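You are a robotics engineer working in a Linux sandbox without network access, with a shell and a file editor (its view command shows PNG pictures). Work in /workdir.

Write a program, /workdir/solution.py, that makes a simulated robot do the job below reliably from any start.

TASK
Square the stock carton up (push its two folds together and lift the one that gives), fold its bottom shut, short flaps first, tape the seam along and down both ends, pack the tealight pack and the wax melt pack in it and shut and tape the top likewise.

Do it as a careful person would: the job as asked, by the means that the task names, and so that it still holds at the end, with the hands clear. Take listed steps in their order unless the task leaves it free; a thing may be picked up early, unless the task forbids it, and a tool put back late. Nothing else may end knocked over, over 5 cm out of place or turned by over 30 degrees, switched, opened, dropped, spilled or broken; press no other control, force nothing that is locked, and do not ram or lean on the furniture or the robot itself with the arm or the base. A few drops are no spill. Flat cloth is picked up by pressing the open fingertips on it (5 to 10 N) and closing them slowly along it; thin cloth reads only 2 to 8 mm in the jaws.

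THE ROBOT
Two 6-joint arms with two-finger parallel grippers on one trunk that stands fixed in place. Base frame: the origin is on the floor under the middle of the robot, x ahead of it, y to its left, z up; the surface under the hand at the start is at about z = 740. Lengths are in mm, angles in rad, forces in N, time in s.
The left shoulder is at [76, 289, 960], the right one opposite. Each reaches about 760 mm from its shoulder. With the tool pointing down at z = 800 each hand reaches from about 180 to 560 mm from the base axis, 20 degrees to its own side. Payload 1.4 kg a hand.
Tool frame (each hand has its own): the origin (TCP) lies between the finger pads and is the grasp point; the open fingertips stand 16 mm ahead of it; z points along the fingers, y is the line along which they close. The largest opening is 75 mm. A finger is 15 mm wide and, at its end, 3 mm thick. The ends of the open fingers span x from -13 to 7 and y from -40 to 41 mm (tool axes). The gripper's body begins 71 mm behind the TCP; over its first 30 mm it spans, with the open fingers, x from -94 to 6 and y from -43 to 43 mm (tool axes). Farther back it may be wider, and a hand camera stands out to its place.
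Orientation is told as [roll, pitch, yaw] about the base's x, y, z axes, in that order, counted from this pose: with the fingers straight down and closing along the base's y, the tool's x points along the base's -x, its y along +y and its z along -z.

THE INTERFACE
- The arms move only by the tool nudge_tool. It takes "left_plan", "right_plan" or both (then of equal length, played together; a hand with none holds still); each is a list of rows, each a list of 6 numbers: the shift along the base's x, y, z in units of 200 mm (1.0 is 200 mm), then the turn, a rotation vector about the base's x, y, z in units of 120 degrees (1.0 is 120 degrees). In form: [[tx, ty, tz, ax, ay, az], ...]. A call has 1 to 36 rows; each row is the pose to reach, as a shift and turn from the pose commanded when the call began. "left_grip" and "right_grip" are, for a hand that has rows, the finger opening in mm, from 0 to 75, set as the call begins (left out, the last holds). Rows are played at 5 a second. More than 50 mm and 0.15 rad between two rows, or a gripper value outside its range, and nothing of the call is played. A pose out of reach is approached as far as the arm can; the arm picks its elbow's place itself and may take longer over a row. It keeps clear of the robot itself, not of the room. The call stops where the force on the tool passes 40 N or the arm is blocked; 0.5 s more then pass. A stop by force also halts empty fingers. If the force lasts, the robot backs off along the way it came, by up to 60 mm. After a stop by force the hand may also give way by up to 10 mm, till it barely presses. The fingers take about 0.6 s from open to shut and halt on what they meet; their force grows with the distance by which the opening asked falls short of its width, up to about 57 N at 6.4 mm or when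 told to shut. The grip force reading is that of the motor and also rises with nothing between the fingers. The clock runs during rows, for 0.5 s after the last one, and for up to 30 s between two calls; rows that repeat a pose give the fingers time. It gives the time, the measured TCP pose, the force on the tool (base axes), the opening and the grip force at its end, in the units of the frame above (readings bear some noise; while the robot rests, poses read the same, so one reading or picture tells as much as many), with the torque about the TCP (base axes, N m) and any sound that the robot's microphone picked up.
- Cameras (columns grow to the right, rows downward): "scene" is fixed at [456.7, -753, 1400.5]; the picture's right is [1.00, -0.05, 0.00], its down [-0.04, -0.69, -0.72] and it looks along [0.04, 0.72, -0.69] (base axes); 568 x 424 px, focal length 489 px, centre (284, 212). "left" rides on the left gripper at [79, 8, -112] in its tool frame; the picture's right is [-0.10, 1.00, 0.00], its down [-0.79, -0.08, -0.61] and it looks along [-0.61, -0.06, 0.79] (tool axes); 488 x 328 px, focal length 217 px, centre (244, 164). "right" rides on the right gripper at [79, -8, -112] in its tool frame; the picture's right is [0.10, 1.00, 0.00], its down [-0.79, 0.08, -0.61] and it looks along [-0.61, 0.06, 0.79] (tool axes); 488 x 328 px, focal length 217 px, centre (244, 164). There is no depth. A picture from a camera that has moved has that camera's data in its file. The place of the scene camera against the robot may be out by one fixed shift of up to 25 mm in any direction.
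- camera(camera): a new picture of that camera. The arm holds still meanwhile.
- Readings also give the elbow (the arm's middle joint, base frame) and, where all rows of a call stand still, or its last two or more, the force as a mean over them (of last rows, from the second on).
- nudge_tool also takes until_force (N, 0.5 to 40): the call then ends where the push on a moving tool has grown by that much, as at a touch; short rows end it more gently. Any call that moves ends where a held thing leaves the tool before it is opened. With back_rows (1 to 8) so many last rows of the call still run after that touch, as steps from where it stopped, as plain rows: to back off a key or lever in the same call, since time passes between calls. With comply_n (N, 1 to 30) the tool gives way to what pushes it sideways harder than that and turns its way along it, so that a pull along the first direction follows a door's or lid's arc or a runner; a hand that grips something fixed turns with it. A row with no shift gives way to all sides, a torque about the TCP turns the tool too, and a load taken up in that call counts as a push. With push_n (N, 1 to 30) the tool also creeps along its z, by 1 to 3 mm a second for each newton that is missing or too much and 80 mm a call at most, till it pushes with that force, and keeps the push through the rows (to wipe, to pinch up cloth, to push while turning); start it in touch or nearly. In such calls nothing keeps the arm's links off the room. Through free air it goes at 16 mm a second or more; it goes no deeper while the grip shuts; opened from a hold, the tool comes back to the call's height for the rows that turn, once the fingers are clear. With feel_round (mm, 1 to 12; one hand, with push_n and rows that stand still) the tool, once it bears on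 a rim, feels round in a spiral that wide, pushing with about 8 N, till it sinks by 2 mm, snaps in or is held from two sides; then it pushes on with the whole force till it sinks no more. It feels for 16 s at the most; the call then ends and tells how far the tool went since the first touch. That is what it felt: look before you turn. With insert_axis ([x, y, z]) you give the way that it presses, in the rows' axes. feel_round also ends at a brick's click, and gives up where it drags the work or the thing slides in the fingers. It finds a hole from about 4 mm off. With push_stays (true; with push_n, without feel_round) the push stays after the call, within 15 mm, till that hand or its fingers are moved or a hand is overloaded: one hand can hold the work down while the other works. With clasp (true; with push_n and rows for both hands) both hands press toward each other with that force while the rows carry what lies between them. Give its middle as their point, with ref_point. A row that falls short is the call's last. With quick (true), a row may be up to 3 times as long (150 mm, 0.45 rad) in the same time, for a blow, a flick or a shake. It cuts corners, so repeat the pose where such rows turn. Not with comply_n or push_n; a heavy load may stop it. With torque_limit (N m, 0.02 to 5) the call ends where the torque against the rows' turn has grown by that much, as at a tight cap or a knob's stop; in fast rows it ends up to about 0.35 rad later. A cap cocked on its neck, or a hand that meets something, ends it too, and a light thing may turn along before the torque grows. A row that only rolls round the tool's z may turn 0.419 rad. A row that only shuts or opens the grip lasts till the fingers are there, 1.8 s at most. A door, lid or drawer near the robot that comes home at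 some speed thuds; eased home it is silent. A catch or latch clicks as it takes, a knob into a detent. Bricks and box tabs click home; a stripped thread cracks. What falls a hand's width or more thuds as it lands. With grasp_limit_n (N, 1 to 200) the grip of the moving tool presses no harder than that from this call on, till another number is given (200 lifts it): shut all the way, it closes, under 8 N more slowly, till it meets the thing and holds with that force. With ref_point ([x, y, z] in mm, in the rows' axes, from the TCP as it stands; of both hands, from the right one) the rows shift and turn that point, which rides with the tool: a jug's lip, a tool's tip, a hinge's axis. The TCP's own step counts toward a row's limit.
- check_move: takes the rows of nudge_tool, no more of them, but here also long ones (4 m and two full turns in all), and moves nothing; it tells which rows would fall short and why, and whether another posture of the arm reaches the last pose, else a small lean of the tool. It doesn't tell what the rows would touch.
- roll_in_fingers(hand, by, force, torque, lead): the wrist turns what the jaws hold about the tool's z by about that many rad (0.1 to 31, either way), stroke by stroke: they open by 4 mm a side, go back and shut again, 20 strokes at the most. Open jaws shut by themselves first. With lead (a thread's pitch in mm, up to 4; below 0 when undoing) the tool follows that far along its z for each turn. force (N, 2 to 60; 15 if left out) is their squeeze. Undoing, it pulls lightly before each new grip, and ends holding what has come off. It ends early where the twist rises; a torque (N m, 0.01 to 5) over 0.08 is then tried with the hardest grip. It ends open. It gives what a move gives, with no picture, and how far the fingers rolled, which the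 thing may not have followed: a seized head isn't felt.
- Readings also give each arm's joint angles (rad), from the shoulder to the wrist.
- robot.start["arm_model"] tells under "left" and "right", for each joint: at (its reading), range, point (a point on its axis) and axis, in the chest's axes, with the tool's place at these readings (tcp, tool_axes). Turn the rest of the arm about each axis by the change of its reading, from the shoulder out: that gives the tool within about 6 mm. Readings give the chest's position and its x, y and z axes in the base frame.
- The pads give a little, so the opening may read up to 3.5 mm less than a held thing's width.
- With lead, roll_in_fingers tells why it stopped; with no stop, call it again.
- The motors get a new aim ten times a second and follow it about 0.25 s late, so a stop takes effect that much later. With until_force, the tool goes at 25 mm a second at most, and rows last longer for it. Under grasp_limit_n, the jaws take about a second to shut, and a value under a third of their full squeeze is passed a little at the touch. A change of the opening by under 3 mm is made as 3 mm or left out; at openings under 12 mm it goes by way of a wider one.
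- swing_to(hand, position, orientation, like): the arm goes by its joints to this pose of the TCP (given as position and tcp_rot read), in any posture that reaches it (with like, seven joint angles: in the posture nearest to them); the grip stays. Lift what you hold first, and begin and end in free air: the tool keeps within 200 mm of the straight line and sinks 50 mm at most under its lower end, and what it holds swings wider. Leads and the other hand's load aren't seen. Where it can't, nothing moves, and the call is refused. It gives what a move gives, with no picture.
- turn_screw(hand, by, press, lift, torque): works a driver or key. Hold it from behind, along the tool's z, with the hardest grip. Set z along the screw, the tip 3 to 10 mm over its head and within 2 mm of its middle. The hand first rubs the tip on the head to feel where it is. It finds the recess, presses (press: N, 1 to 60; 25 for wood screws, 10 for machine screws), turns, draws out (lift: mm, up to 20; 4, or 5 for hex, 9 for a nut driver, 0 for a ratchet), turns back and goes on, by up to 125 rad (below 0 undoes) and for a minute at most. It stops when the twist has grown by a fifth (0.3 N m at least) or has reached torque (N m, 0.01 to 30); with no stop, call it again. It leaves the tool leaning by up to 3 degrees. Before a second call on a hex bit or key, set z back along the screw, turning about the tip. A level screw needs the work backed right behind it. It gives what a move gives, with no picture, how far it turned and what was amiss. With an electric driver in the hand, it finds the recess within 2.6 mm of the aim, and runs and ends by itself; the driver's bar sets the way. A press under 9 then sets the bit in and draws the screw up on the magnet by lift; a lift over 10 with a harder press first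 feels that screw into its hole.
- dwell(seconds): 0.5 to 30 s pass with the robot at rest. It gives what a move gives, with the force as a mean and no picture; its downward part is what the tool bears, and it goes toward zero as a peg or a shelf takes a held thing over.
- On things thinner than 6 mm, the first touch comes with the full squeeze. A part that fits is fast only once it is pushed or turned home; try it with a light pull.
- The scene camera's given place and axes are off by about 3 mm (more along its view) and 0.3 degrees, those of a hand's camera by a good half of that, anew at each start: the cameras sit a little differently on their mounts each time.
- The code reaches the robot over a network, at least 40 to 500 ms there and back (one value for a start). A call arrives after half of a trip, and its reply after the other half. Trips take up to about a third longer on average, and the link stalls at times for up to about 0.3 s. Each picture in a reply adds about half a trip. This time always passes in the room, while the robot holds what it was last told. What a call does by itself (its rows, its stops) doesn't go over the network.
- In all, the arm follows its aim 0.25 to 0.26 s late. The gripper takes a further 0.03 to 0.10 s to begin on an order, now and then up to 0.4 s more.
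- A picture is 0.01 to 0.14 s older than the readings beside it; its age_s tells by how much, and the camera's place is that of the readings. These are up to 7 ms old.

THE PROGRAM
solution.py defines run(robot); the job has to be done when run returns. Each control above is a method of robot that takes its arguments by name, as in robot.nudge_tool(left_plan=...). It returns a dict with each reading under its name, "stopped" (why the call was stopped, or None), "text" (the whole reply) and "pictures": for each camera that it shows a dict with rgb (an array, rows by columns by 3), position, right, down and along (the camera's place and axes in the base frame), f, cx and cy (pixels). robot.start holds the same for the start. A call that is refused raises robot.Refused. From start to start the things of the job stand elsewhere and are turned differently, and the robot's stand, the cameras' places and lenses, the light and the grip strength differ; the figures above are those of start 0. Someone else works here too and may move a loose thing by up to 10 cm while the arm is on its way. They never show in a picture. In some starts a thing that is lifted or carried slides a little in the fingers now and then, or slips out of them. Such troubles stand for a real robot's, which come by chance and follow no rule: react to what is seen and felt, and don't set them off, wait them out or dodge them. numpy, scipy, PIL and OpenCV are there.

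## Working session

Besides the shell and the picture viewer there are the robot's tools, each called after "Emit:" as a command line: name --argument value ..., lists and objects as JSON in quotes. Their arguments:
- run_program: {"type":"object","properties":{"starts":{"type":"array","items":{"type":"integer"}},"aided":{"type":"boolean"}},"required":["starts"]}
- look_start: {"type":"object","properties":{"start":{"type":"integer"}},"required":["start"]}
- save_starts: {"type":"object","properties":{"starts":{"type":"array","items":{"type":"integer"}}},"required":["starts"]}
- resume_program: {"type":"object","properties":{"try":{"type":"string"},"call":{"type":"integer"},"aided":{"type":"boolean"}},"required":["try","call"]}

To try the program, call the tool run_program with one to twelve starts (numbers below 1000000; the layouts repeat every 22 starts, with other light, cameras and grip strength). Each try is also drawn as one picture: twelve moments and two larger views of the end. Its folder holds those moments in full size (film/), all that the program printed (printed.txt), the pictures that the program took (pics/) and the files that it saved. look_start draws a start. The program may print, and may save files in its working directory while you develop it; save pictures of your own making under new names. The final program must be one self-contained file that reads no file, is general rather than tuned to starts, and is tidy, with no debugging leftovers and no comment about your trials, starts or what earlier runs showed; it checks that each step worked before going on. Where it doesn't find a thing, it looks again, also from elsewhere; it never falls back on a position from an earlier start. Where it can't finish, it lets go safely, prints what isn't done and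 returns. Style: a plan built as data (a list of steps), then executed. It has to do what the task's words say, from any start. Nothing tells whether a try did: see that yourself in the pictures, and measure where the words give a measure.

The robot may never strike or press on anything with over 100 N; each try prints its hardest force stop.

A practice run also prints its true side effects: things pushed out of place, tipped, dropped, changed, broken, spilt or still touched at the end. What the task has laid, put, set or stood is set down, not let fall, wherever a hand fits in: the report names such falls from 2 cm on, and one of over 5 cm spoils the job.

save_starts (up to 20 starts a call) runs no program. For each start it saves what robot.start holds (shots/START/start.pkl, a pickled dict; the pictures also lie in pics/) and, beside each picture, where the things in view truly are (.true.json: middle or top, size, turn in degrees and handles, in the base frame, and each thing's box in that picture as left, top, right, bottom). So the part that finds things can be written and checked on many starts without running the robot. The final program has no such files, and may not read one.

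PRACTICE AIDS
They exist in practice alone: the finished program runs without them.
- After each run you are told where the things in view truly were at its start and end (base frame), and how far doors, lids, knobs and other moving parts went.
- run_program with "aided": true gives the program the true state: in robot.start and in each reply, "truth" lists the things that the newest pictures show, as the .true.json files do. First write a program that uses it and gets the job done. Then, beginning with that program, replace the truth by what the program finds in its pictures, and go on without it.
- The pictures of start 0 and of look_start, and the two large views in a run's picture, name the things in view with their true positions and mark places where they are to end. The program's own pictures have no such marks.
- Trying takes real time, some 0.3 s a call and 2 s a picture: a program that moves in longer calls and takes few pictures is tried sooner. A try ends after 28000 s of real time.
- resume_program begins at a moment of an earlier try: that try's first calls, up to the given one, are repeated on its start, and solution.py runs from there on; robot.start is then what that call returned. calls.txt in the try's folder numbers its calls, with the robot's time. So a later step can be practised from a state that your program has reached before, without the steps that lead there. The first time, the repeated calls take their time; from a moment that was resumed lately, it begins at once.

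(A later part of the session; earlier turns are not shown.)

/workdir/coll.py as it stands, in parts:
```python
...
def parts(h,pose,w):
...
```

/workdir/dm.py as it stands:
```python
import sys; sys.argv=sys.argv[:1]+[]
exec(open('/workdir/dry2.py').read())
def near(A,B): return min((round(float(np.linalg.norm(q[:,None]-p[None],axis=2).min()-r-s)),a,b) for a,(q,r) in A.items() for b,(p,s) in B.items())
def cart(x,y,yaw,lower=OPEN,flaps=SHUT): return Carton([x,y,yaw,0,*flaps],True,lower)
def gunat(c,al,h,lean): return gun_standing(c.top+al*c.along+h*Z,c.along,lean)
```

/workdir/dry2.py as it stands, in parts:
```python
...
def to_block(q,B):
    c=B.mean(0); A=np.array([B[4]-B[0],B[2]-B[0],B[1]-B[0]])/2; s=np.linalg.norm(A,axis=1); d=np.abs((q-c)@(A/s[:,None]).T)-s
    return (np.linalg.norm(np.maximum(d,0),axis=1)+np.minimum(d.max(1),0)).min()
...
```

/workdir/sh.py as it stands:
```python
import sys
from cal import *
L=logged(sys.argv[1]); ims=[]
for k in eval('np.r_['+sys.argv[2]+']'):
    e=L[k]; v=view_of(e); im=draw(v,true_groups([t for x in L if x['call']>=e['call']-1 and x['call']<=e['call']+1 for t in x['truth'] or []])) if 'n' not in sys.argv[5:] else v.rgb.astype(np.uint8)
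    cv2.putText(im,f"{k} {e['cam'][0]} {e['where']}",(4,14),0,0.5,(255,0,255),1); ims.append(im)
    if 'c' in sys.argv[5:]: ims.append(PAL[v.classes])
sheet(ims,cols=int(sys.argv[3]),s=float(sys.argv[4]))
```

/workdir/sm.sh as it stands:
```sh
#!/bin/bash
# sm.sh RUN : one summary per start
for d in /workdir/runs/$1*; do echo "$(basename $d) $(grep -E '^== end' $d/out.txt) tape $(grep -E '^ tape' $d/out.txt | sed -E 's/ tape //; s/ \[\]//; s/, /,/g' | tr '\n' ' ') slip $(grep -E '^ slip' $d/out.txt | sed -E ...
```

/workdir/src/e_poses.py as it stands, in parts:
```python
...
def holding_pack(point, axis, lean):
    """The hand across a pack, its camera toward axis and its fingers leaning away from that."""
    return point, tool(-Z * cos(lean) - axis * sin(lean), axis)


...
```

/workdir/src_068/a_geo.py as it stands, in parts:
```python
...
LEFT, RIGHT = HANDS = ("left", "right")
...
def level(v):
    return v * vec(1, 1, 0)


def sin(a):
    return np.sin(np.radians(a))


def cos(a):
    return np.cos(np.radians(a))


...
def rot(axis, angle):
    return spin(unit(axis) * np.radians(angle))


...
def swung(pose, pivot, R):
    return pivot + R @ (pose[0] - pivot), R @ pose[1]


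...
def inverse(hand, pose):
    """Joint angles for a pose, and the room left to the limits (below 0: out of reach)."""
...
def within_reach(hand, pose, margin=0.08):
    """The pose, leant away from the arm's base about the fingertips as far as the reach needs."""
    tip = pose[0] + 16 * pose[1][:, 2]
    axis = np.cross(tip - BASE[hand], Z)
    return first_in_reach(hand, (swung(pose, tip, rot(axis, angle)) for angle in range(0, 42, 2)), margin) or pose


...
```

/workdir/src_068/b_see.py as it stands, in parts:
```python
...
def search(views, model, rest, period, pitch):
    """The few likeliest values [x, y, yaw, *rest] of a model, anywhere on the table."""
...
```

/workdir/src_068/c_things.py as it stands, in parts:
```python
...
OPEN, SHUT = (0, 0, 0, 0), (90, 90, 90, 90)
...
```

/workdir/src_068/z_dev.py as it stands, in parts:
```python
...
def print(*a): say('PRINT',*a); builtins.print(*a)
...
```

```bash
cd /workdir; ./sm.sh 070; awk '/^== 7/{n++} n==1' runs/070_start11/out.txt | cut -c1-215 | tail -16
```

```text
070_start11 == end call 264 real 456 tape  slip (2,2,4).57 (2,3,-0).73 
070_start12 == end call 468 real 1061 tape [1.0,1.0,1.0]  slip (-2,3,-1).78 (1,-0,0).85 (4,1,3).76 (5,1,1).83 
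  !! reach clasp:1248 right -0.00 [[-0.02, 1.23, 0.24, 1.03, 0.38, -0.3]]
070_start16 == end call 415 real 1029 tape [1.0,1.0,1.0] [1.0,1.0,1.0]  slip (1,3,-0).84 (3,1,2).91 (2,2,3).74 (1,0,-1).84 (2,2,5).64 (2,-2,5).59 
070_start17 == end call 522 real 1325 tape [1.0,1.0,1.0] [0.0,0.0,0.0] [1.0,1.0,1.0]  slip (-0,-1,6).57 (3,2,-1).78 (5,2,1).73 (1,-5,20).81 (3,-6,17).77 (5,1,9).74 (7,4,14).80 (4,3,1).83 
070_start18 == end call 457 real 1038 tape [1.0,1.0,1.0] [1.0,1.0,1.0]  slip (3,2,1).82 (1,1,-1).80 (1,3,1).73 (1,-0,1).88 (2,1,1).78 (3,-5,6).56 
070_start19 == end call 438 real 1048 tape [1.0,1.0,1.0] [1.0,1.0,1.0]  slip (2,4,1).79 (3,1,1).76 (3,2,1).69 (3,1,-0).81 (4,3,2).71 (3,3,2).84 
070_start20 == end call 435 real 1039 tape [1.0,1.0,1.0] [1.0,1.0,1.0]  slip (3,4,1).80 (3,1,-0).79 (3,4,10).72 (2,1,0).84 (4,2,2).62 (3,2,1).72 
070_start21 == end call 431 real 1087 tape [1.0,1.0,1.0] [1.0,1.0,1.0]  slip (3,3,2).83 (4,-0,-1).77 (1,9,6).65 (2,2,-1).78 (1,10,6).64 (3,4,1).81 
  . fold_long_flaps:1396 c159 t271 |L(558,48,1033) e(1,-0,1) F(-10,2,-4) w0.0/39 |R(404,-192,1034) e(-1,-0,-0) F(5,0,3) w0.0/36 box(483,-77)54 a88 97/97/-1/-0 
 conf #48 q0.91 (0,-3,-0,0,0,-0,-0,-0) TRUE (483,-77,871) yaw 54 up (-0,0,-100) a 88 top 0/0/-0/0 bot 97/97/-1/-0
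  . fold_long_flaps:1400 c162 t273 |R(422,-168,998) e(1,-2,0) F(0,-1,3) w0.0/36 |L(540,23,918) e(0,1,-2) F(7,-1,2) w0.0/39 box(483,-77)54 a88 97/97/-1/-0 
  . fold_long_flaps:1401 c163 t278 |R(462,-108,931) e(33,17,46) F(1,-0,11) w0.0/36 |L(536,16,915) e(6,9,-4) F(2,1,-0) w0.0/39 box(493,-63)52 a88 97/96/90/1 
  . fold_long_flaps:1404 c164 t280 |R(416,-173,994) e(1,2,-0) F(4,1,2) w0.0/36 |L(547,33,918) e(0,1,-1) F(-8,2,-1) w0.0/39 box(495,-59)52 a88 97/96/47/1 
  . fold_long_flaps:1400 c165 t281 |L(540,21,994) e(0,-1,-1) F(-6,2,-4) w0.0/39 |R(421,-165,922) e(-1,1,-0) F(4,-1,2) w0.0/37 box(495,-59)52 a88 97/96/47/1 
  . fold_long_flaps:1401 c166 t287 |L(511,-3,886) e(35,13,17) F(3,4,4) w0.0/39 |R(426,-157,915) e(-7,-6,-7) F(-2,-3,3) w0.0/36 box(476,-83)52 a88 97/96/47/11 
  . fold_long_flaps:1404 c167 t289 |L(547,32,992) e(1,-0,0) F(-11,2,-3) w0.0/39 |R(412,-176,919) e(-3,-1,-3) F(4,1,1) w0.0/36 box(470,-99)48 a88 97/96/47/11 
  . fold_long_flaps:1406 c168 t291 |L(564,56,1029) e(1,-1,-2) F(-14,2,-4) w0.0/39 |R(399,-200,1033) e(-0,0,-1) F(-1,1,-3) w0.0/36 box(470,-99)48 a88 97/96/47/11 
  . see_carton:956 c169 t294 |L(380,67,1083) e(1,-1,-1) F(3,-0,0) w0.0/39 |R(379,-211,1085) e(0,-1,1) F(-1,-1,-1) w0.0/36 
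 carton #50 see_ q0.93 (469,-95,871) yaw 50 skew 2 (85,89,53,11) TRUE (470,-99,871) yaw 48 up (-0,0,-100) a 88 top 0/-0/1/-1 bot 97/96/47/11
PRINT Could not fold the bottom's long flaps: the long flaps are not folded in
  . back_off:1596 c172 t296 |L(380,68,1082) e(-1,0,-1) F(-2,3,-3) w15.0/0 
  . back_off:1596 c173 t297 |R(380,-211,1085) e(0,-0,0) F(-5,-1,-5) w15.0/0 
  . see_carton:956 c174 t298 |L(365,45,1087) e(-1,1,3) F(-6,7,-7) w15.0/0 |R(366,-234,1083) e(1,0,-1) F(4,2,3) w15.0/0 
 carton #52 see_ q0.95 (468,-96,871) yaw 50 skew 2 (85,87,49,11) TRUE (470,-99,871) yaw 48 up (-0,0,-100) a 88 top 0/-0/1/-1 bot 97/96/47/11
```

```bash
cd /workdir && awk '/^== 13/{n++} /^== 14/{n=9} n>=1&&n<9' runs/070_start12/out.txt | cut -c1-215 | head -48
```

```text
== 13 pack the wax melt pack call 317 t574 real 685 cpu 20
  . put_in:1421 c318 t577 |R(328,-299,1010) e(-2,1,-0) F(4,0,3) w54.8/0 box(468,79)-3 a88 -12/-12/0/1 
  . see_pack:976 c319 t580 |L(376,361,956) e(1,1,-0) F(-6,-2,-1) w55.9/0 
 wax melt pack #87 q0.97 (455,331,-1) TRUE (463,330,758) 180.0 tilt 0
  . take_pack:1025 c321 t582 |L(457,331,840) e(2,0,-1) F(0,1,1) w74.8/0 
 wax melt pack #88 q1.00 (456,329,-1) TRUE (463,330,758) 180.0 tilt 0
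  . take_pack:1034 c323 t584 |L(456,328,771) e(0,-0,-0) F(0,0,2) w74.8/0 
  . take_pack:1036 c324 t587 |L(455,328,768) e(-1,-0,-3) F(-2,0,2) w52.7/25 
  . take_pack:1041 c325 t589 |L(457,328,815) e(-0,-1,-5) F(-1,-1,-4) w52.7/25 
  . put_in:1450 c326 t590 |L(454,329,978) e(-1,1,-3) F(3,-0,-1) w52.7/25 box(468,79)-3 a88 -12/-12/0/1 
 seat #89 True (-7,0,18)
  . put_in:1453 c328 t596 |L(452,95,985) e(-1,-1,-4) F(-3,1,-2) w52.4/25 box(468,79)-3 a88 -12/-12/0/1 
 seat #90 True (-0,6,24)
 conf #91 q0.74 (2,-2,-2,-0,0,-2,-3,-6) TRUE (468,79,793) yaw -3 up (-0,-0,100) a 88 top -12/-12/0/1 bot 94/90/90/90
  . put_in:1456 c331 t600 |L(432,102,831) e(7,-1,-1) F(8,-6,2) w52.4/25 box(468,79)-3 a88 -12/-12/0/1 
  . put_in:1458 c332 t602 |L(436,98,823) e(13,-4,43) F(0,-4,18) w52.7/25 box(468,79)-3 a88 -12/-12/0/1 
  . put_in:1459 c333 t604 |L(433,100,803) e(10,-3,23) F(-2,0,11) w64.3/3 box(463,81)-3 a88 -12/-12/0/-2 
  . put_in:1463 c334 t607 |L(450,105,947) e(-2,0,-6) F(8,-5,1) w64.5/4 box(458,81)-3 a88 -12/-12/0/-2 
 wax melt pack #92 q0.23 (367,-65,-116) TRUE (457,104,933) 89.0 tilt 35
PRINT Could not pack the wax melt pack: the wax melt pack is not in the carton
  . back_off:1596 c336 t608 |L(449,106,944) e(-2,1,-3) F(6,-2,2) w75.1/0 
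  . back_off:1598 c337 t610 |L(445,116,1066) e(-0,0,1) F(-2,0,-5) w75.1/0 
  . back_off:1596 c338 t611 |R(327,-300,1009) e(-2,-1,-0) F(-1,1,-2) w69.7/0 
  . see_carton:956 c339 t614 |L(347,226,1006) e(-2,1,-1) F(5,-0,4) w75.1/0 |R(349,-53,1007) e(-0,-0,-0) F(-7,-5,-6) w69.7/0 
 carton #94 see_ q0.82 (447,86,794) yaw -4 skew -2 (-11,-10,9,3) TRUE (460,82,793) yaw -3 up (0,-0,100) a 88 top -12/-12/0/-1 bot 90/90/90/90
== 13 pack the wax melt pack call 341 t614 real 727 cpu 21
  . put_in:1421 c342 t617 |R(328,-300,1010) e(-2,-0,-0) F(6,1,4) w69.7/0 box(460,82)-3 a88 -12/-12/0/-1 
  . see_pack:976 c343 t619 |L(340,132,964) e(0,0,0) F(-5,4,-3) w75.1/0 
 wax melt pack #95 q0.00 (423,102,88) TRUE (429,82,774) 100.0 tilt 90
  . see_pack:976 c345 t622 |L(321,240,977) e(-0,-1,-1) F(4,-2,3) w75.1/0 
 wax melt pack #96 q0.00 (423,102,88) TRUE (429,82,774) 100.0 tilt 90
  . see_pack:976 c347 t625 |L(295,208,937) e(1,-1,-1) F(5,1,1) w75.1/0 
 wax melt pack #97 q0.00 (423,102,88) TRUE (429,82,774) 100.0 tilt 90
  . see_pack:976 c349 t629 |L(396,267,961) e(1,0,-0) F(-5,-1,-2) w75.1/0 
 wax melt pack #98 q0.00 (423,102,88) TRUE (429,82,774) 100.0 tilt 90
  . see_pack:980 c351 t631 |L(449,106,985) e(1,-1,1) F(-8,5,-5) w75.1/0 
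 wax melt pack #99 q0.39 (426,83,100) TRUE (429,82,774) 100.0 tilt 90
```

```bash
cd /workdir && cat > t7.py <<'E'
import re,glob,sys,numpy as np
num=lambda s:np.array(list(map(float,s.split(','))))
for f in sorted(sum([glob.glob(f'runs/{r}*/out.txt') for r in sys.argv[1:]],[])):
    L=open(f).read().split('\n'); bel=None; seq=[]; o=[]
    for l in L:
        m=re.match(r' carton #\d+ see_ q\S+ \((\S+)\) yaw (\S+).*TRUE \((\S+)\)',l)
        if m: bel=num(m[1]); yaw=float(m[2]); tru=num(m[3]); seq=[]
        if 'fold_long_flaps' in l and 'box(' in l:
            seq.append(l)
            if len(seq) in(3,6):
                h='R' if len(seq)==3 else 'L'; s=-1 if h=='R' else 1; g='L' if h=='R' else 'R'
                p=num(re.search(r'\|'+h+r'\((\S+)\)',l)[1]); p2=num(re.search(r'\|'+g+r'\((\S+)\)',l)[1]); b=re.search(r'box\((\S+)\)(\S+) a\d+ (\S+)',l)
                a=np.array([np.cos(np.radians(yaw)),np.sin(np.radians(yaw))]); mv=(num(b[1])-tru[:2])@a
                r=80-s*((p[:2]-bel[:2])@a-mv)+9
                o.append(f"{h} r{r:.0f} z{p[2]-bel[2]-51:.0f} mv{mv:.0f} {b[3].split('/')[2]}/{b[3].split('/')[3]}")
    print(f.split('/')[1][:3],f.split('/')[1][9:],' | '.join(o))
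E
python3 t7.py 067 068 070; python3 sh.py 070_start12 '89,90,92' 3 1
```

```text
067 3 R r30 z10 mv15 90/1 | L r62 z12 mv8 48/90 | R r47 z8 mv1 28/90 | L r61 z10 mv6 90/48
067 4 R r51 z13 mv-2 90/-0 | L r53 z13 mv2 48/90 | R r52 z11 mv-1 28/90 | L r58 z10 mv3 90/47
067 5 R r50 z11 mv-2 90/1 | L r59 z11 mv7 48/90 | R r44 z10 mv3 29/90 | L r63 z9 mv9 90/48
067 6 R r51 z13 mv-1 90/0 | L r57 z13 mv3 48/90 | R r49 z11 mv-1 28/90 | L r62 z10 mv6 90/48
067 7 R r43 z14 mv4 90/-0 | L r54 z14 mv6 49/90 | R r52 z13 mv-1 29/90 | L r60 z12 mv7 90/48
067 8 R r47 z11 mv1 90/1 | L r58 z13 mv6 48/90 | R r49 z9 mv-1 28/90 | L r63 z10 mv9 90/47
068 10 R r40 z11 mv6 90/1 | L r57 z13 mv5 48/90 | R r50 z9 mv-2 28/90 | L r60 z11 mv4 90/48
068 11 R r41 z9 mv6 90/0 | L r8 z-37 mv-8 48/12 | R r52 z9 mv-2 90/12 | L r10 z8 mv-6 50/13 | R r54 z9 mv-5 90/13 | L r55 z11 mv1 52/90 | R r46 z7 mv2 28/90 | L r62 z7 mv6 90/47
068 12 
068 13 R r37 z12 mv7 90/0 | L r58 z14 mv7 48/90 | R r52 z10 mv-3 29/90 | L r63 z12 mv8 90/48
068 14 R r55 z11 mv-4 90/1 | L r55 z10 mv3 49/90 | R r54 z9 mv-5 28/90 | L r62 z8 mv6 90/48
068 15 R r40 z11 mv7 90/0 | L r59 z11 mv5 48/90 | R r50 z9 mv-1 28/90 | L r62 z9 mv6 90/47
070 11 R r30 z9 mv17 90/1 | L r8 z-36 mv-9 47/11 | R r53 z9 mv-5 90/11 | L r9 z8 mv-8 50/12 | R r53 z9 mv-4 90/12 | L r8 z9 mv-9 52/13 | R r53 z9 mv-5 90/13 | L r9 z8 mv-8 52/14
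070 12 R r39 z12 mv8 91/0 | L r57 z12 mv6 48/90
070 16 R r54 z10 mv-5 90/1 | L r57 z13 mv3 48/90 | R r50 z8 mv-1 28/90 | L r59 z11 mv4 90/47
070 17 R r40 z10 mv3 90/0 | L r56 z14 mv5 48/90 | R r53 z8 mv-4 28/90 | L r59 z12 mv6 90/48
070 18 R r41 z11 mv6 91/1 | L r60 z11 mv7 48/90 | R r50 z9 mv-1 28/90 | L r63 z9 mv7 90/47
070 19 R r50 z13 mv-1 90/-0 | L r52 z13 mv2 48/90 | R r54 z12 mv-3 29/90 | L r58 z11 mv4 90/48
070 20 R r43 z11 mv5 90/0 | L r60 z11 mv7 48/90 | R r50 z9 mv-1 28/90 | L r62 z9 mv6 90/48
070 21 R r53 z12 mv-2 90/0 | L r54 z12 mv2 48/90 | R r52 z10 mv-3 28/90 | L r58 z10 mv3 90/48
```

View /workdir/v/a.png

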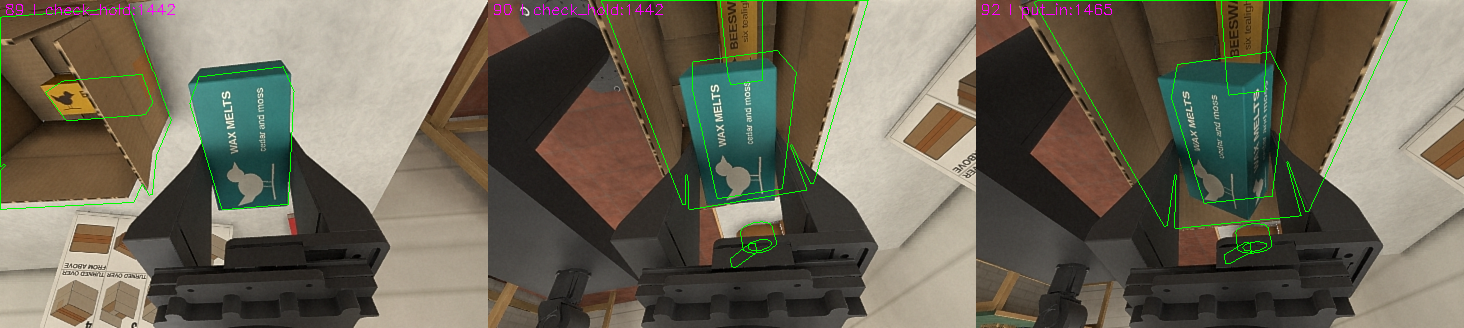

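```bash
cd /workdir && awk '/^== 12/{n++} /^== 13/{n=9} n>=2&&n<9' runs/070_start12/out.txt | cut -c1-190 | tail -12; cat > t8.py <<'E'
import re,glob,sys,numpy as np
num=lambda s:np.array(list(map(float,s.split(','))))
for f in sorted(sum([glob.glob(f'runs/{r}*/out.txt') for r in sys.argv[1:]],[])):
    L=open(f).read().split('\n'); o=[]
    for i,l in enumerate(L):
        m=re.match(r' carton #\d+ see_ q\S+ \((\S+)\) yaw (\S+).*TRUE \((\S+)\)',l)
        if m: bel=num(m[1]); tru=num(m[3])
        m=re.match(r' (tea|wax).* pack #\d+ q\S+ \((\S+)\) TRUE \((\S+)\) (\S+)',l)
        if m and 'put_in' in L[i-1] and 'box(' in L[i-1]:
            b=re.search(r'box\((\S+)\)(\S+) a',L[i-1]); yaw=np.radians(float(b[2])); a=np.array([np.cos(yaw),np.sin(yaw)]); al=np.array([-a[1],a[0]])
            d=num(m[3])[:2]-num(b[1]); e=[re.search(r' e(\(\S+\))',L[i-k])[1] for k in (4,3)]
            o.append(f"{m[1]} aside {d@a:.0f} along {d@al:.0f} yaw {(float(m[4])-np.degrees(yaw))%180-90:.0f} seen {(num(m[2])[:2]-bel[:2])@a:.0f} err {(tru-bel)[0]:.0f} e{e[0]}{e[1]}")
    print(f.split('/')[1][:3],f.split('/')[1][9:],' | '.join(o))
E
python3 t8.py 067 068 070
```

```text
  . put_in:1450 c305 t554 |L(465,419,979) e(0,-0,-6) F(5,1,-2) w44.8/25 box(468,79)-3 a88 -12/-12/0/1 
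 seat #81 True (4,1,12)
  . put_in:1453 c307 t560 |L(451,92,989) e(-1,-2,-4) F(-4,2,-4) w44.8/25 box(468,79)-3 a88 -12/-12/0/1 
 seat #82 True (10,6,15)
 conf #83 q0.72 (3,-1,-1,-0,0,-1,-1,-5) TRUE (468,79,793) yaw -3 up (-0,-0,100) a 88 top -12/-12/0/1 bot 94/92/90/90
  . put_in:1456 c310 t564 |L(482,99,828) e(-4,2,-9) F(2,-2,-2) w44.8/25 box(468,79)-3 a88 -12/-12/0/1 
  . put_in:1458 c311 t566 |L(481,100,784) e(-2,2,-0) F(1,-2,3) w44.8/24 box(468,79)-3 a88 -12/-12/0/1 
  . put_in:1459 c312 t568 |L(481,99,784) e(-1,1,0) F(-2,0,-1) w55.9/0 box(468,79)-3 a88 -12/-12/0/1 
  . put_in:1463 c313 t571 |L(452,104,955) e(0,1,-2) F(7,-4,3) w55.9/0 box(468,79)-3 a88 -12/-12/0/1 
 tealight pack #84 q0.93 (485,109,88) TRUE (492,111,767) 88.0 tilt 0
  . see_carton:956 c315 t574 |L(350,222,1008) e(2,-1,0) F(0,-1,-1) w55.9/0 |R(347,-54,1010) e(-1,1,2) F(-3,-3,-2) w54.8/0 
 carton #86 see_ q0.80 (452,85,794) yaw -2 skew -1 (-10,-11,9,2) TRUE (468,79,793) yaw -3 up (-0,-0,100) a 88 top -12/-12/0/1 bot 94/90/90/90
067 3 tea aside 33 along 28 yaw 0 seen 32 err 13 e(-3,1,-6)(-1,1,3) | wax aside -31 along 20 yaw -3 seen -29 err 13 e(-4,0,-5)(4,-2,2)
067 4 tea aside 24 along 24 yaw 1 seen 27 err -4 e(-4,2,-7)(-3,3,1) | wax aside -34 along 15 yaw 2 seen -37 err -4 e(-4,3,-6)(-1,-0,3)
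067 5 tea aside 29 along 30 yaw 1 seen 33 err 11 e(-2,-1,-6)(-1,2,1) | wax aside -33 along 17 yaw 0 seen -30 err 11 e(-5,2,-5)(1,-1,-0)
067 6 tea aside 31 along 30 yaw 1 seen 30 err 4 e(-5,1,-7)(-2,2,4) | wax aside -33 along 18 yaw -1 seen -32 err 3 e(-2,-1,-4)(1,-0,-0)
067 7 tea aside 15 along 29 yaw 0 seen 23 err 0 e(-3,-1,-6)(-2,1,4) | wax aside -35 along 17 yaw 0 seen -43 err -2 e(2,-2,-4)(1,-2,13)
067 8 tea aside 30 along 27 yaw -1 seen 33 err 11 e(-4,1,-7)(-1,1,7) | wax aside -33 along 16 yaw 0 seen -33 err 9 e(-2,-0,-5)(1,-2,0)
068 10 tea aside 25 along 27 yaw 0 seen 28 err 0 e(-3,1,-7)(-3,3,3) | wax aside -33 along 14 yaw 0 seen -36 err 0 e(-2,1,-5)(0,1,5)
068 11 tea aside 37 along 30 yaw 0 seen 34 err 4 e(-2,1,-6)(-1,1,4)
068 12 
068 13 tea aside 26 along 30 yaw 1 seen 31 err 2 e(-2,1,-6)(-0,1,4) | wax aside -35 along 19 yaw 0 seen -35 err 2 e(0,-0,-4)(0,-1,1)
068 14 tea aside 25 along 30 yaw 0 seen 32 err 18 e(-4,1,-9)(-3,2,1) | wax aside -35 along 19 yaw -1 seen -33 err 17 e(-1,0,-4)(-1,-0,0)
068 15 tea aside 33 along 34 yaw 1 seen 31 err -3 e(-4,0,-6)(-3,2,-0) | wax aside -29 along 14 yaw 0 seen -27 err -3 e(-2,-0,-4)(3,-4,2)
070 11 
070 12 tea aside 22 along 33 yaw 1 seen 33 err 17 e(-4,2,-9)(-2,2,-0) | wax aside -2 along 23 yaw 2 seen -77 err 16 e(7,-1,-1)(13,-4,43)
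070 16 tea aside 28 along 27 yaw 0 seen 28 err -1 e(-4,3,-9)(-2,3,3) | wax aside -30 along 13 yaw -1 seen -36 err -1 e(-1,-1,-4)(-1,-1,3)
070 17 tea aside 29 along 26 yaw 1 seen 30 err -2 e(-5,2,-9)(-2,2,6) | wax aside -31 along 14 yaw 0 seen -35 err -2 e(-2,-0,-6)(0,-0,2)
070 18 tea aside 25 along 34 yaw 0 seen 31 err 5 e(-4,2,-6)(-3,3,-1) | wax aside -32 along 16 yaw 0 seen -35 err 4 e(0,-0,-4)(0,-1,-0)
070 19 tea aside 30 along 26 yaw 0 seen 32 err 7 e(-4,-0,-9)(-1,1,4) | wax aside -32 along 15 yaw 1 seen -35 err 7 e(-3,0,-6)(-1,-0,-1)
070 20 tea aside 25 along 18 yaw -1 seen 31 err 3 e(-4,3,-8)(-2,4,3) | wax aside -32 along 16 yaw 0 seen -37 err 1 e(-1,1,-6)(0,0,4)
070 21 tea aside 33 along 28 yaw 0 seen 34 err 7 e(-4,1,-10)(-2,2,0) | wax aside -29 along 18 yaw -1 seen -31 err 6 e(-3,0,-7)(-1,0,-1)
```

```bash
cd /workdir && awk '/^== 16/{n++} n==1' runs/070_start17/out.txt | sed -E 's/ c[0-9]+ t[0-9]+//; s/ w2[0-9.]*\/[0-9]*//; s/ a88//' | cut -c1-200 | sed -n '5,60p' | grep -v -E 'clasp|turn_to|see_carton'
```

```text
  . hold_down:1476 |L(406,28,851) e(85,-67,86) F(-4,4,25) w44.5/0 box(483,-28)58 95/90/90/90 
  . take_gun:1090 |R(394,-557,861) e(-0,-1,-1) F(-4,4,-1) w60.1/0 
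 gun #101 q0.99 (418,-506,48) TRUE (420,-501,769) 48.0 tilt 0
  . take_gun:1100 |R(391,-559,761) e(-2,-1,-1) F(3,-2,1) w60.1/0 
  . take_gun:1101 |R(393,-558,760) e(-3,-1,-3) F(-1,1,2) w60.1/0 
  . take_gun:1102 |R(393,-558,760) e(-3,-1,-3) F(-1,-0,1) 
  . take_gun:1105 |R(397,-558,853) e(-6,-2,-12) F(-3,3,-6) 
  . seal:1577 |R(677,-137,1106) e(2,1,-42) F(-12,-1,-6) 
 slip #102 (1,-5,20) q0.81 TRUE centre (2,-7,-29) handle (-90,-22,-13) tilt 100
  . draw_tape:1514 |R(664,-137,1037) e(-4,-3,-36) F(-14,-1,-8) read(-146,-75,14)-10 true(-138,5,-4)-10 tilt79 box(483,-28)58 95/90/90/90 
  . draw_tape:1515 |R(664,-134,984) e(-4,-4,-37) F(10,-0,-2) read(-146,-72,-39)-9 true(-138,8,-59)-10 tilt79 box(483,-28)58 95/90/90/90 
  . draw_tape:1516 |R(648,-122,987) e(48,-34,-6) F(14,-3,-2) |L(410,25,854) e(62,-50,79) F(-6,5,24) w44.7/0 read(-125,-70,-36)-9 true(-126,9,-56)-9 tilt80 box(483,-28)58 95/90/90/90 
  . draw_tape:1520 |R(648,-123,1008) e(47,-34,-7) F(-0,-5,-7) read(-124,-72,-14)-10 true(-127,8,-35)-8 tilt80 box(483,-28)58 95/90/90/90 
  . draw_tape:1520 |R(646,-121,1005) e(64,-42,-3) F(-1,-5,-8) read(-118,-71,-16)-11 true(-127,9,-38)-8 tilt80 box(483,-28)58 95/90/90/90 
  . draw_tape:1521 |R(648,-123,1023) e(47,-35,-14) F(-6,-5,-8) read(-122,-73,3)-10 true(-128,6,-20)-8 tilt79 box(483,-28)58 95/90/90/90 
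  . draw_tape:1522 |R(612,-100,1063) e(-5,-3,-38) F(12,1,-0) |L(407,28,851) e(86,-67,86) F(-2,2,24) w44.7/0 read(-101,-73,36)-3 true(-96,8,14)-4 tilt79 box(483,-28)58 95/90/90/90 
  . draw_tape:1523 |R(606,-96,1057) e(2,2,27) F(6,0,8) read(-101,-71,27)-1 true(-97,9,10)-1 tilt80 box(483,-28)58 95/91/90/90 
  . draw_tape:1526 |R(581,-78,1060) e(10,0,30) F(7,0,6) read(-87,-69,27)4 true(-86,10,10)4 tilt80 box(483,-28)58 95/91/90/90 
  . draw_tape:1526 |R(544,-55,1060) e(12,1,31) F(4,-1,5) read(-54,-70,27)7 true(-53,10,9)7 tilt80 box(483,-28)58 95/91/90/90 
  . draw_tape:1526 |R(510,-34,1060) e(14,1,33) F(6,2,5) read(-23,-71,27)10 true(-25,9,10)10 tilt80 box(483,-28)58 95/91/90/90 
  . draw_tape:1528 |L(410,23,893) e(4,-3,5) F(4,-2,-2) w45.0/0 read(-22,-71,27)10 true(-25,9,10)10 tilt80 box(483,-28)58 95/90/90/90 
  . draw_tape:1529 |L(491,55,882) e(-0,-0,1) F(-7,2,1) w0.0/38 read(-22,-71,27)10 true(-22,9,10)10 tilt80 box(483,-28)58 95/90/90/90 
  . draw_tape:1530 |L(488,55,856) e(1,-2,15) F(-0,2,6) w0.0/38 read(-22,-71,27)10 true(-22,9,10)10 tilt80 box(483,-28)58 95/90/90/90 
  . draw_tape:1531 |L(488,56,850) e(36,-29,104) F(-1,2,24) w0.0/38 read(-22,-71,27)10 true(-25,9,10)10 tilt80 box(483,-28)58 95/90/90/90 
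  . draw_tape:1533 |R(456,0,1059) e(15,3,37) F(6,2,5) read(18,-71,26)18 true(11,9,10)18 tilt80 box(483,-28)58 95/90/90/90 
  . draw_tape:1533 |R(407,31,1052) e(14,4,39) F(4,2,5) read(47,-71,25)27 true(37,8,9)27 tilt81 box(483,-28)58 95/90/90/90 
  . draw_tape:1533 |R(361,60,1041) e(11,2,36) F(2,0,6) read(77,-71,23)35 true(64,8,10)35 tilt82 box(483,-28)58 95/90/90/90 
  . draw_tape:1533 |R(325,85,1025) e(12,-0,29) F(1,-1,6) read(96,-68,20)43 true(81,10,9)44 tilt84 box(483,-28)58 95/90/90/90 
  . draw_tape:1535 |R(293,107,1011) e(11,-3,23) F(2,-0,5) read(118,-68,18)50 true(100,10,9)51 tilt85 box(483,-28)58 95/90/90/90 
  . draw_tape:1536 |R(257,128,970) e(-4,-3,-28) F(-0,1,-1) read(148,-69,-12)55 true(133,10,-25)55 tilt84 box(483,-28)58 95/90/90/53 
  . draw_tape:1537 |R(264,123,964) e(-24,23,-23) F(-6,4,-2) |L(485,57,849) e(49,-32,104) F(2,1,22) w0.0/38 read(136,-73,-13)56 true(126,10,-29)55 tilt83 box(483,-28)58 95/90/90/53 
  . draw_tape:1545 |R(264,123,954) e(-24,23,-17) F(-6,3,-1) read(136,-72,-24)56 true(125,10,-37)56 tilt84 box(483,-28)58 95/90/90/53 
  . draw_tape:1545 |R(264,123,951) e(-31,33,-16) F(-7,5,-1) read(134,-72,-24)57 true(125,11,-40)56 tilt83 box(483,-28)58 95/90/90/53 
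  . draw_tape:1545 |R(263,123,933) e(-25,24,-18) F(-4,2,-0) read(135,-72,-43)57 true(127,10,-59)56 tilt83 box(483,-28)58 95/90/90/53 
  . draw_tape:1545 |R(263,123,933) e(-31,33,-15) F(-8,5,-1) read(133,-72,-41)58 true(125,11,-58)56 tilt83 box(483,-28)58 95/90/90/53 
  . draw_tape:1548 |R(284,111,954) e(-17,12,-25) F(-2,9,-7) read(133,-71,-41)48 true(126,11,-60)47 tilt82 box(483,-28)58 95/90/90/53 
  . draw_tape:1548 |R(296,102,967) e(-25,13,-30) F(-5,3,-9) read(133,-72,-39)42 true(128,10,-59)41 tilt81 box(483,-28)58 95/90/90/51 
  . draw_tape:1548 |R(309,97,980) e(-33,19,-33) F(-6,7,-7) read(144,-66,-40)33 true(147,14,-61)32 tilt81 box(483,-28)58 95/90/90/58 
  . draw_tape:1548 |R(324,90,993) e(-40,24,-33) F(-8,2,-8) read(152,-60,-37)25 true(159,17,-57)24 tilt81 box(483,-28)58 95/90/90/63 
  . draw_tape:1551 |R(339,75,1091) e(-7,-5,-40) F(-3,-2,-10) |L(488,56,851) e(36,-30,104) F(-3,4,23) w0.0/38 read(176,-72,58)12 true(183,9,35)10 tilt79 box(483,-28)58 95/90/90/53 
  . draw_tape:1553 |L(475,127,936) e(0,0,-1) F(0,-2,-3) w0.0/38 read(176,-73,58)12 true(182,9,35)11 tilt79 box(483,-28)58 95/89/53/53 
  . carry_back:1572 |R(337,74,1100) e(-6,-6,-38) F(-1,-1,-11) read(178,-77,68)11 true(183,6,43)11 tilt78 
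  . carry_back:1573 |R(676,-140,1104) e(2,-2,-44) F(-10,-1,-5) read(-166,-5,64)-6 true(-158,31,64)-8 tilt99 
  . lay_gun:1116 |R(392,-559,874) e(-10,-3,-11) F(-3,3,-4) 
 slip #103 (3,-6,17) q0.77 TRUE centre (3,1,-32) handle (-89,-16,-15) tilt 11
  . lay_gun:1119 |R(389,-564,779) e(-2,-3,14) F(-3,3,9) 
  . lay_gun:1120 |R(389,-564,781) e(-1,-3,16) F(0,0,0) w59.8/0 
  . lay_gun:1122 |R(389,-563,866) e(-2,-2,-1) F(0,1,-3) w59.8/0 
 gun #104 q0.92 (415,-511,47) TRUE (418,-506,769) 47.0 tilt 0
 carton #106 see_ q0.97 (484,-29,794) yaw 57 skew -3 (85,89,67,66) TRUE (483,-29,792) yaw 58 up (-0,0,100) a 88 top 95/89/53/53 bot 90/90/90/90
 conf #108 q0.85 (3,0,-0,1,0,0,-4,-9) TRUE (483,-28,792) yaw 58 up (0,-0,100) a 88 top 95/89/53/53 bot -/90/90/90
```

```bash
cd /workdir && grep -h '^ slip' runs/06[78]*/out.txt runs/070*/out.txt | awk '{t=$NF; if(t>45) print $3,$4,t-90}' | sort -t, -k3 -n | tr '\n' ';'; echo; grep -h '^ slip' runs/06[78]*/out.txt runs/070*/out.txt | awk '{t=$NF; if(t<45 && t>4) print $3,$4,t}' | sort -t, -k3 -n | tr '\n' ';'; echo; for d in runs/06[78]* runs/070*; do grep -E 'draw_tape.*true' $d/out.txt | sed -E 's/.*tilt([0-9]+).*/\1/' | sort -n | awk '{a[NR]=$1} END{if(NR)printf "%s-%s ",a[1],a[NR]}'; done
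```

```text
(2,2,-2) q0.76 0;(4,-0,-2) q0.78 0;(4,0,-2) q0.81 0;(0,-0,-1) q0.80 0;(1,0,-1) q0.84 0;(1,1,-1) q0.80 0;(1,2,-1) q0.87 0;(10,1,-1) q0.69 -2;(2,-2,-1) q0.73 -1;(2,0,-1) q0.88 0;(2,1,-1) q0.82 0;(2,1,-1) q0.85 -3;(2,2,-1) q0.78 0;(2,2,-1) q0.85 0;(3,2,-1) q0.78 0;(3,2,-1) q0.82 1;(4,-0,-1) q0.77 0;(4,1,-1) q0.77 -1;(4,2,-1) q0.84 -3;(1,-0,0) q0.85 1;(1,-1,-0) q0.85 0;(2,1,0) q0.84 0;(3,-1,-0) q0.62 0;(3,1,-0) q0.79 -2;(3,1,-0) q0.81 0;(3,3,-0) q0.76 0;(4,1,-0) q0.82 1;(6,-0,-0) q0.77 0;(1,-0,1) q0.88 0;(3,1,1) q0.76 0;(3,1,2) q0.91 3;(4,1,3) q0.88 4;(1,1,5) q0.83 5;(5,0,9) q0.58 10;(5,1,9) q0.74 8;(1,-5,20) q0.81 10;
(2,2,5) q0.64 5;(2,2,5) q0.75 5;(4,2,6) q0.81 7;(3,4,10) q0.72 9;(4,2,14) q0.83 14;(7,4,14) q0.80 11;(3,-6,17) q0.77 11;
88-91 88-92 87-91 88-91 86-90 88-91 88-91 89-94 88-91 88-92 89-91 87-90 88-90 79-91 88-91 88-90 88-90 89-91 
```

```bash
cd /workdir && cat > t6.py <<'E'
exec(open('/workdir/dm.py').read())
names=[a+b for a in 'LRNF' for b in ('wall','flap','lo')]
for x,yaw in((450,-5),(474,3)):
  c=cart(x,85,yaw,SHUT,(-12,-12,0,0))
  def carrying(height,aside=0,along=16,extra=0,lean=0):
    p=level(c.centre)+aside*c.away+along*c.along+(747+gh+height)*Z
    return within_reach(LEFT,swung(holding_pack(p,c.along,lean-3+extra),p,rot(c.along,-aside/4-2.5)))
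  for nm,aside,gh,w,om in(('tea',34,35,46,10),('wax',-31,31,54,0)):
    for k in [(145,0,-om,5),(90,0,0),(62,aside,8),(48,aside),(25,aside),(2,aside)]:
      pose=carrying(*k); P=parts(LEFT,pose,w)
      d=sorted((round(to_block(q,B)-r),a,n) for a,(q,r) in P.items() for n,B in zip(names,c.parts) if 'lo' not in n)
      print(nm,k,round(inverse(LEFT,pose)[1],2),np.round(np.degrees(np.arcsin([pose[1][:,2]@c.along,pose[1][:,2]@c.away]))),d[:3])
E
python3 t6.py
```

```text
tea (145, 0, -10, 5) 0.18 [-2.  2.] [(50, 'fing', 'Nflap'), (51, 'fing', 'Fflap'), (52, 'tip', 'Fflap')]
tea (90, 0, 0) 0.34 [3. 2.] [(33, 'body', 'Rflap'), (33, 'fing', 'Rflap'), (36, 'body', 'Nflap')]
tea (62, 34, 8) 0.6 [ 3. 11.] [(16, 'body', 'Fflap'), (16, 'fing', 'Fflap'), (17, 'tip', 'Fwall')]
tea (48, 34) 0.66 [ 3. 11.] [(16, 'body', 'Fflap'), (16, 'fing', 'Fflap'), (17, 'fing', 'Fwall')]
tea (25, 34) 0.73 [ 3. 11.] [(16, 'body', 'Fflap'), (16, 'cam', 'Lflap'), (16, 'fing', 'Fflap')]
tea (2, 34) 0.79 [ 3. 11.] [(11, 'cam', 'Lflap'), (16, 'body', 'Fflap'), (16, 'fing', 'Fflap')]
wax (145, 0, 0, 5) 0.22 [-2.  2.] [(45, 'fing', 'Nflap'), (46, 'fing', 'Fflap'), (48, 'tip', 'Fflap')]
wax (90, 0, 0) 0.36 [3. 2.] [(31, 'fing', 'Nflap'), (32, 'body', 'Rflap'), (32, 'fing', 'Rflap')]
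wax (62, -31, 8) 0.35 [ 3. -5.] [(8, 'fing', 'Nflap'), (12, 'body', 'Nflap'), (16, 'fing', 'Nwall')]
wax (48, -31) 0.4 [ 3. -5.] [(8, 'fing', 'Nflap'), (12, 'body', 'Nflap'), (14, 'fing', 'Nwall')]
wax (25, -31) 0.47 [ 3. -5.] [(8, 'fing', 'Nflap'), (11, 'fing', 'Nwall'), (12, 'body', 'Nflap')]
wax (2, -31) 0.54 [ 3. -5.] [(8, 'fing', 'Nflap'), (9, 'fing', 'Nwall'), (10, 'cam', 'Lflap')]
tea (145, 0, -10, 5) 0.13 [-3.  4.] [(49, 'fing', 'Nflap'), (52, 'fing', 'Fflap'), (52, 'tip', 'Fflap')]
tea (90, 0, 0) 0.21 [3. 2.] [(33, 'body', 'Rflap'), (33, 'fing', 'Rflap'), (36, 'body', 'Nflap')]
tea (62, 34, 8) 0.38 [ 3. 11.] [(16, 'body', 'Fflap'), (16, 'fing', 'Fflap'), (17, 'tip', 'Fwall')]
tea (48, 34) 0.46 [ 3. 11.] [(16, 'body', 'Fflap'), (16, 'fing', 'Fflap'), (17, 'fing', 'Fwall')]
tea (25, 34) 0.5 [ 3. 11.] [(16, 'body', 'Fflap'), (16, 'cam', 'Lflap'), (16, 'fing', 'Fflap')]
tea (2, 34) 0.54 [ 3. 11.] [(11, 'cam', 'Lflap'), (16, 'body', 'Fflap'), (16, 'fing', 'Fflap')]
wax (145, 0, 0, 5) 0.09 [-2.  2.] [(45, 'fing', 'Nflap'), (46, 'fing', 'Fflap'), (48, 'tip', 'Fflap')]
wax (90, 0, 0) 0.23 [3. 2.] [(31, 'fing', 'Nflap'), (32, 'body', 'Rflap'), (32, 'fing', 'Rflap')]
wax (62, -31, 8) 0.24 [ 3. -5.] [(8, 'fing', 'Nflap'), (12, 'body', 'Nflap'), (16, 'fing', 'Nwall')]
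wax (48, -31) 0.31 [ 3. -5.] [(8, 'fing', 'Nflap'), (12, 'body', 'Nflap'), (14, 'fing', 'Nwall')]
wax (25, -31) 0.38 [ 3. -5.] [(8, 'fing', 'Nflap'), (11, 'fing', 'Nwall'), (12, 'body', 'Nflap')]
wax (2, -31) 0.44 [ 3. -5.] [(8, 'fing', 'Nflap'), (9, 'fing', 'Nwall'), (10, 'cam', 'Lflap')]
```

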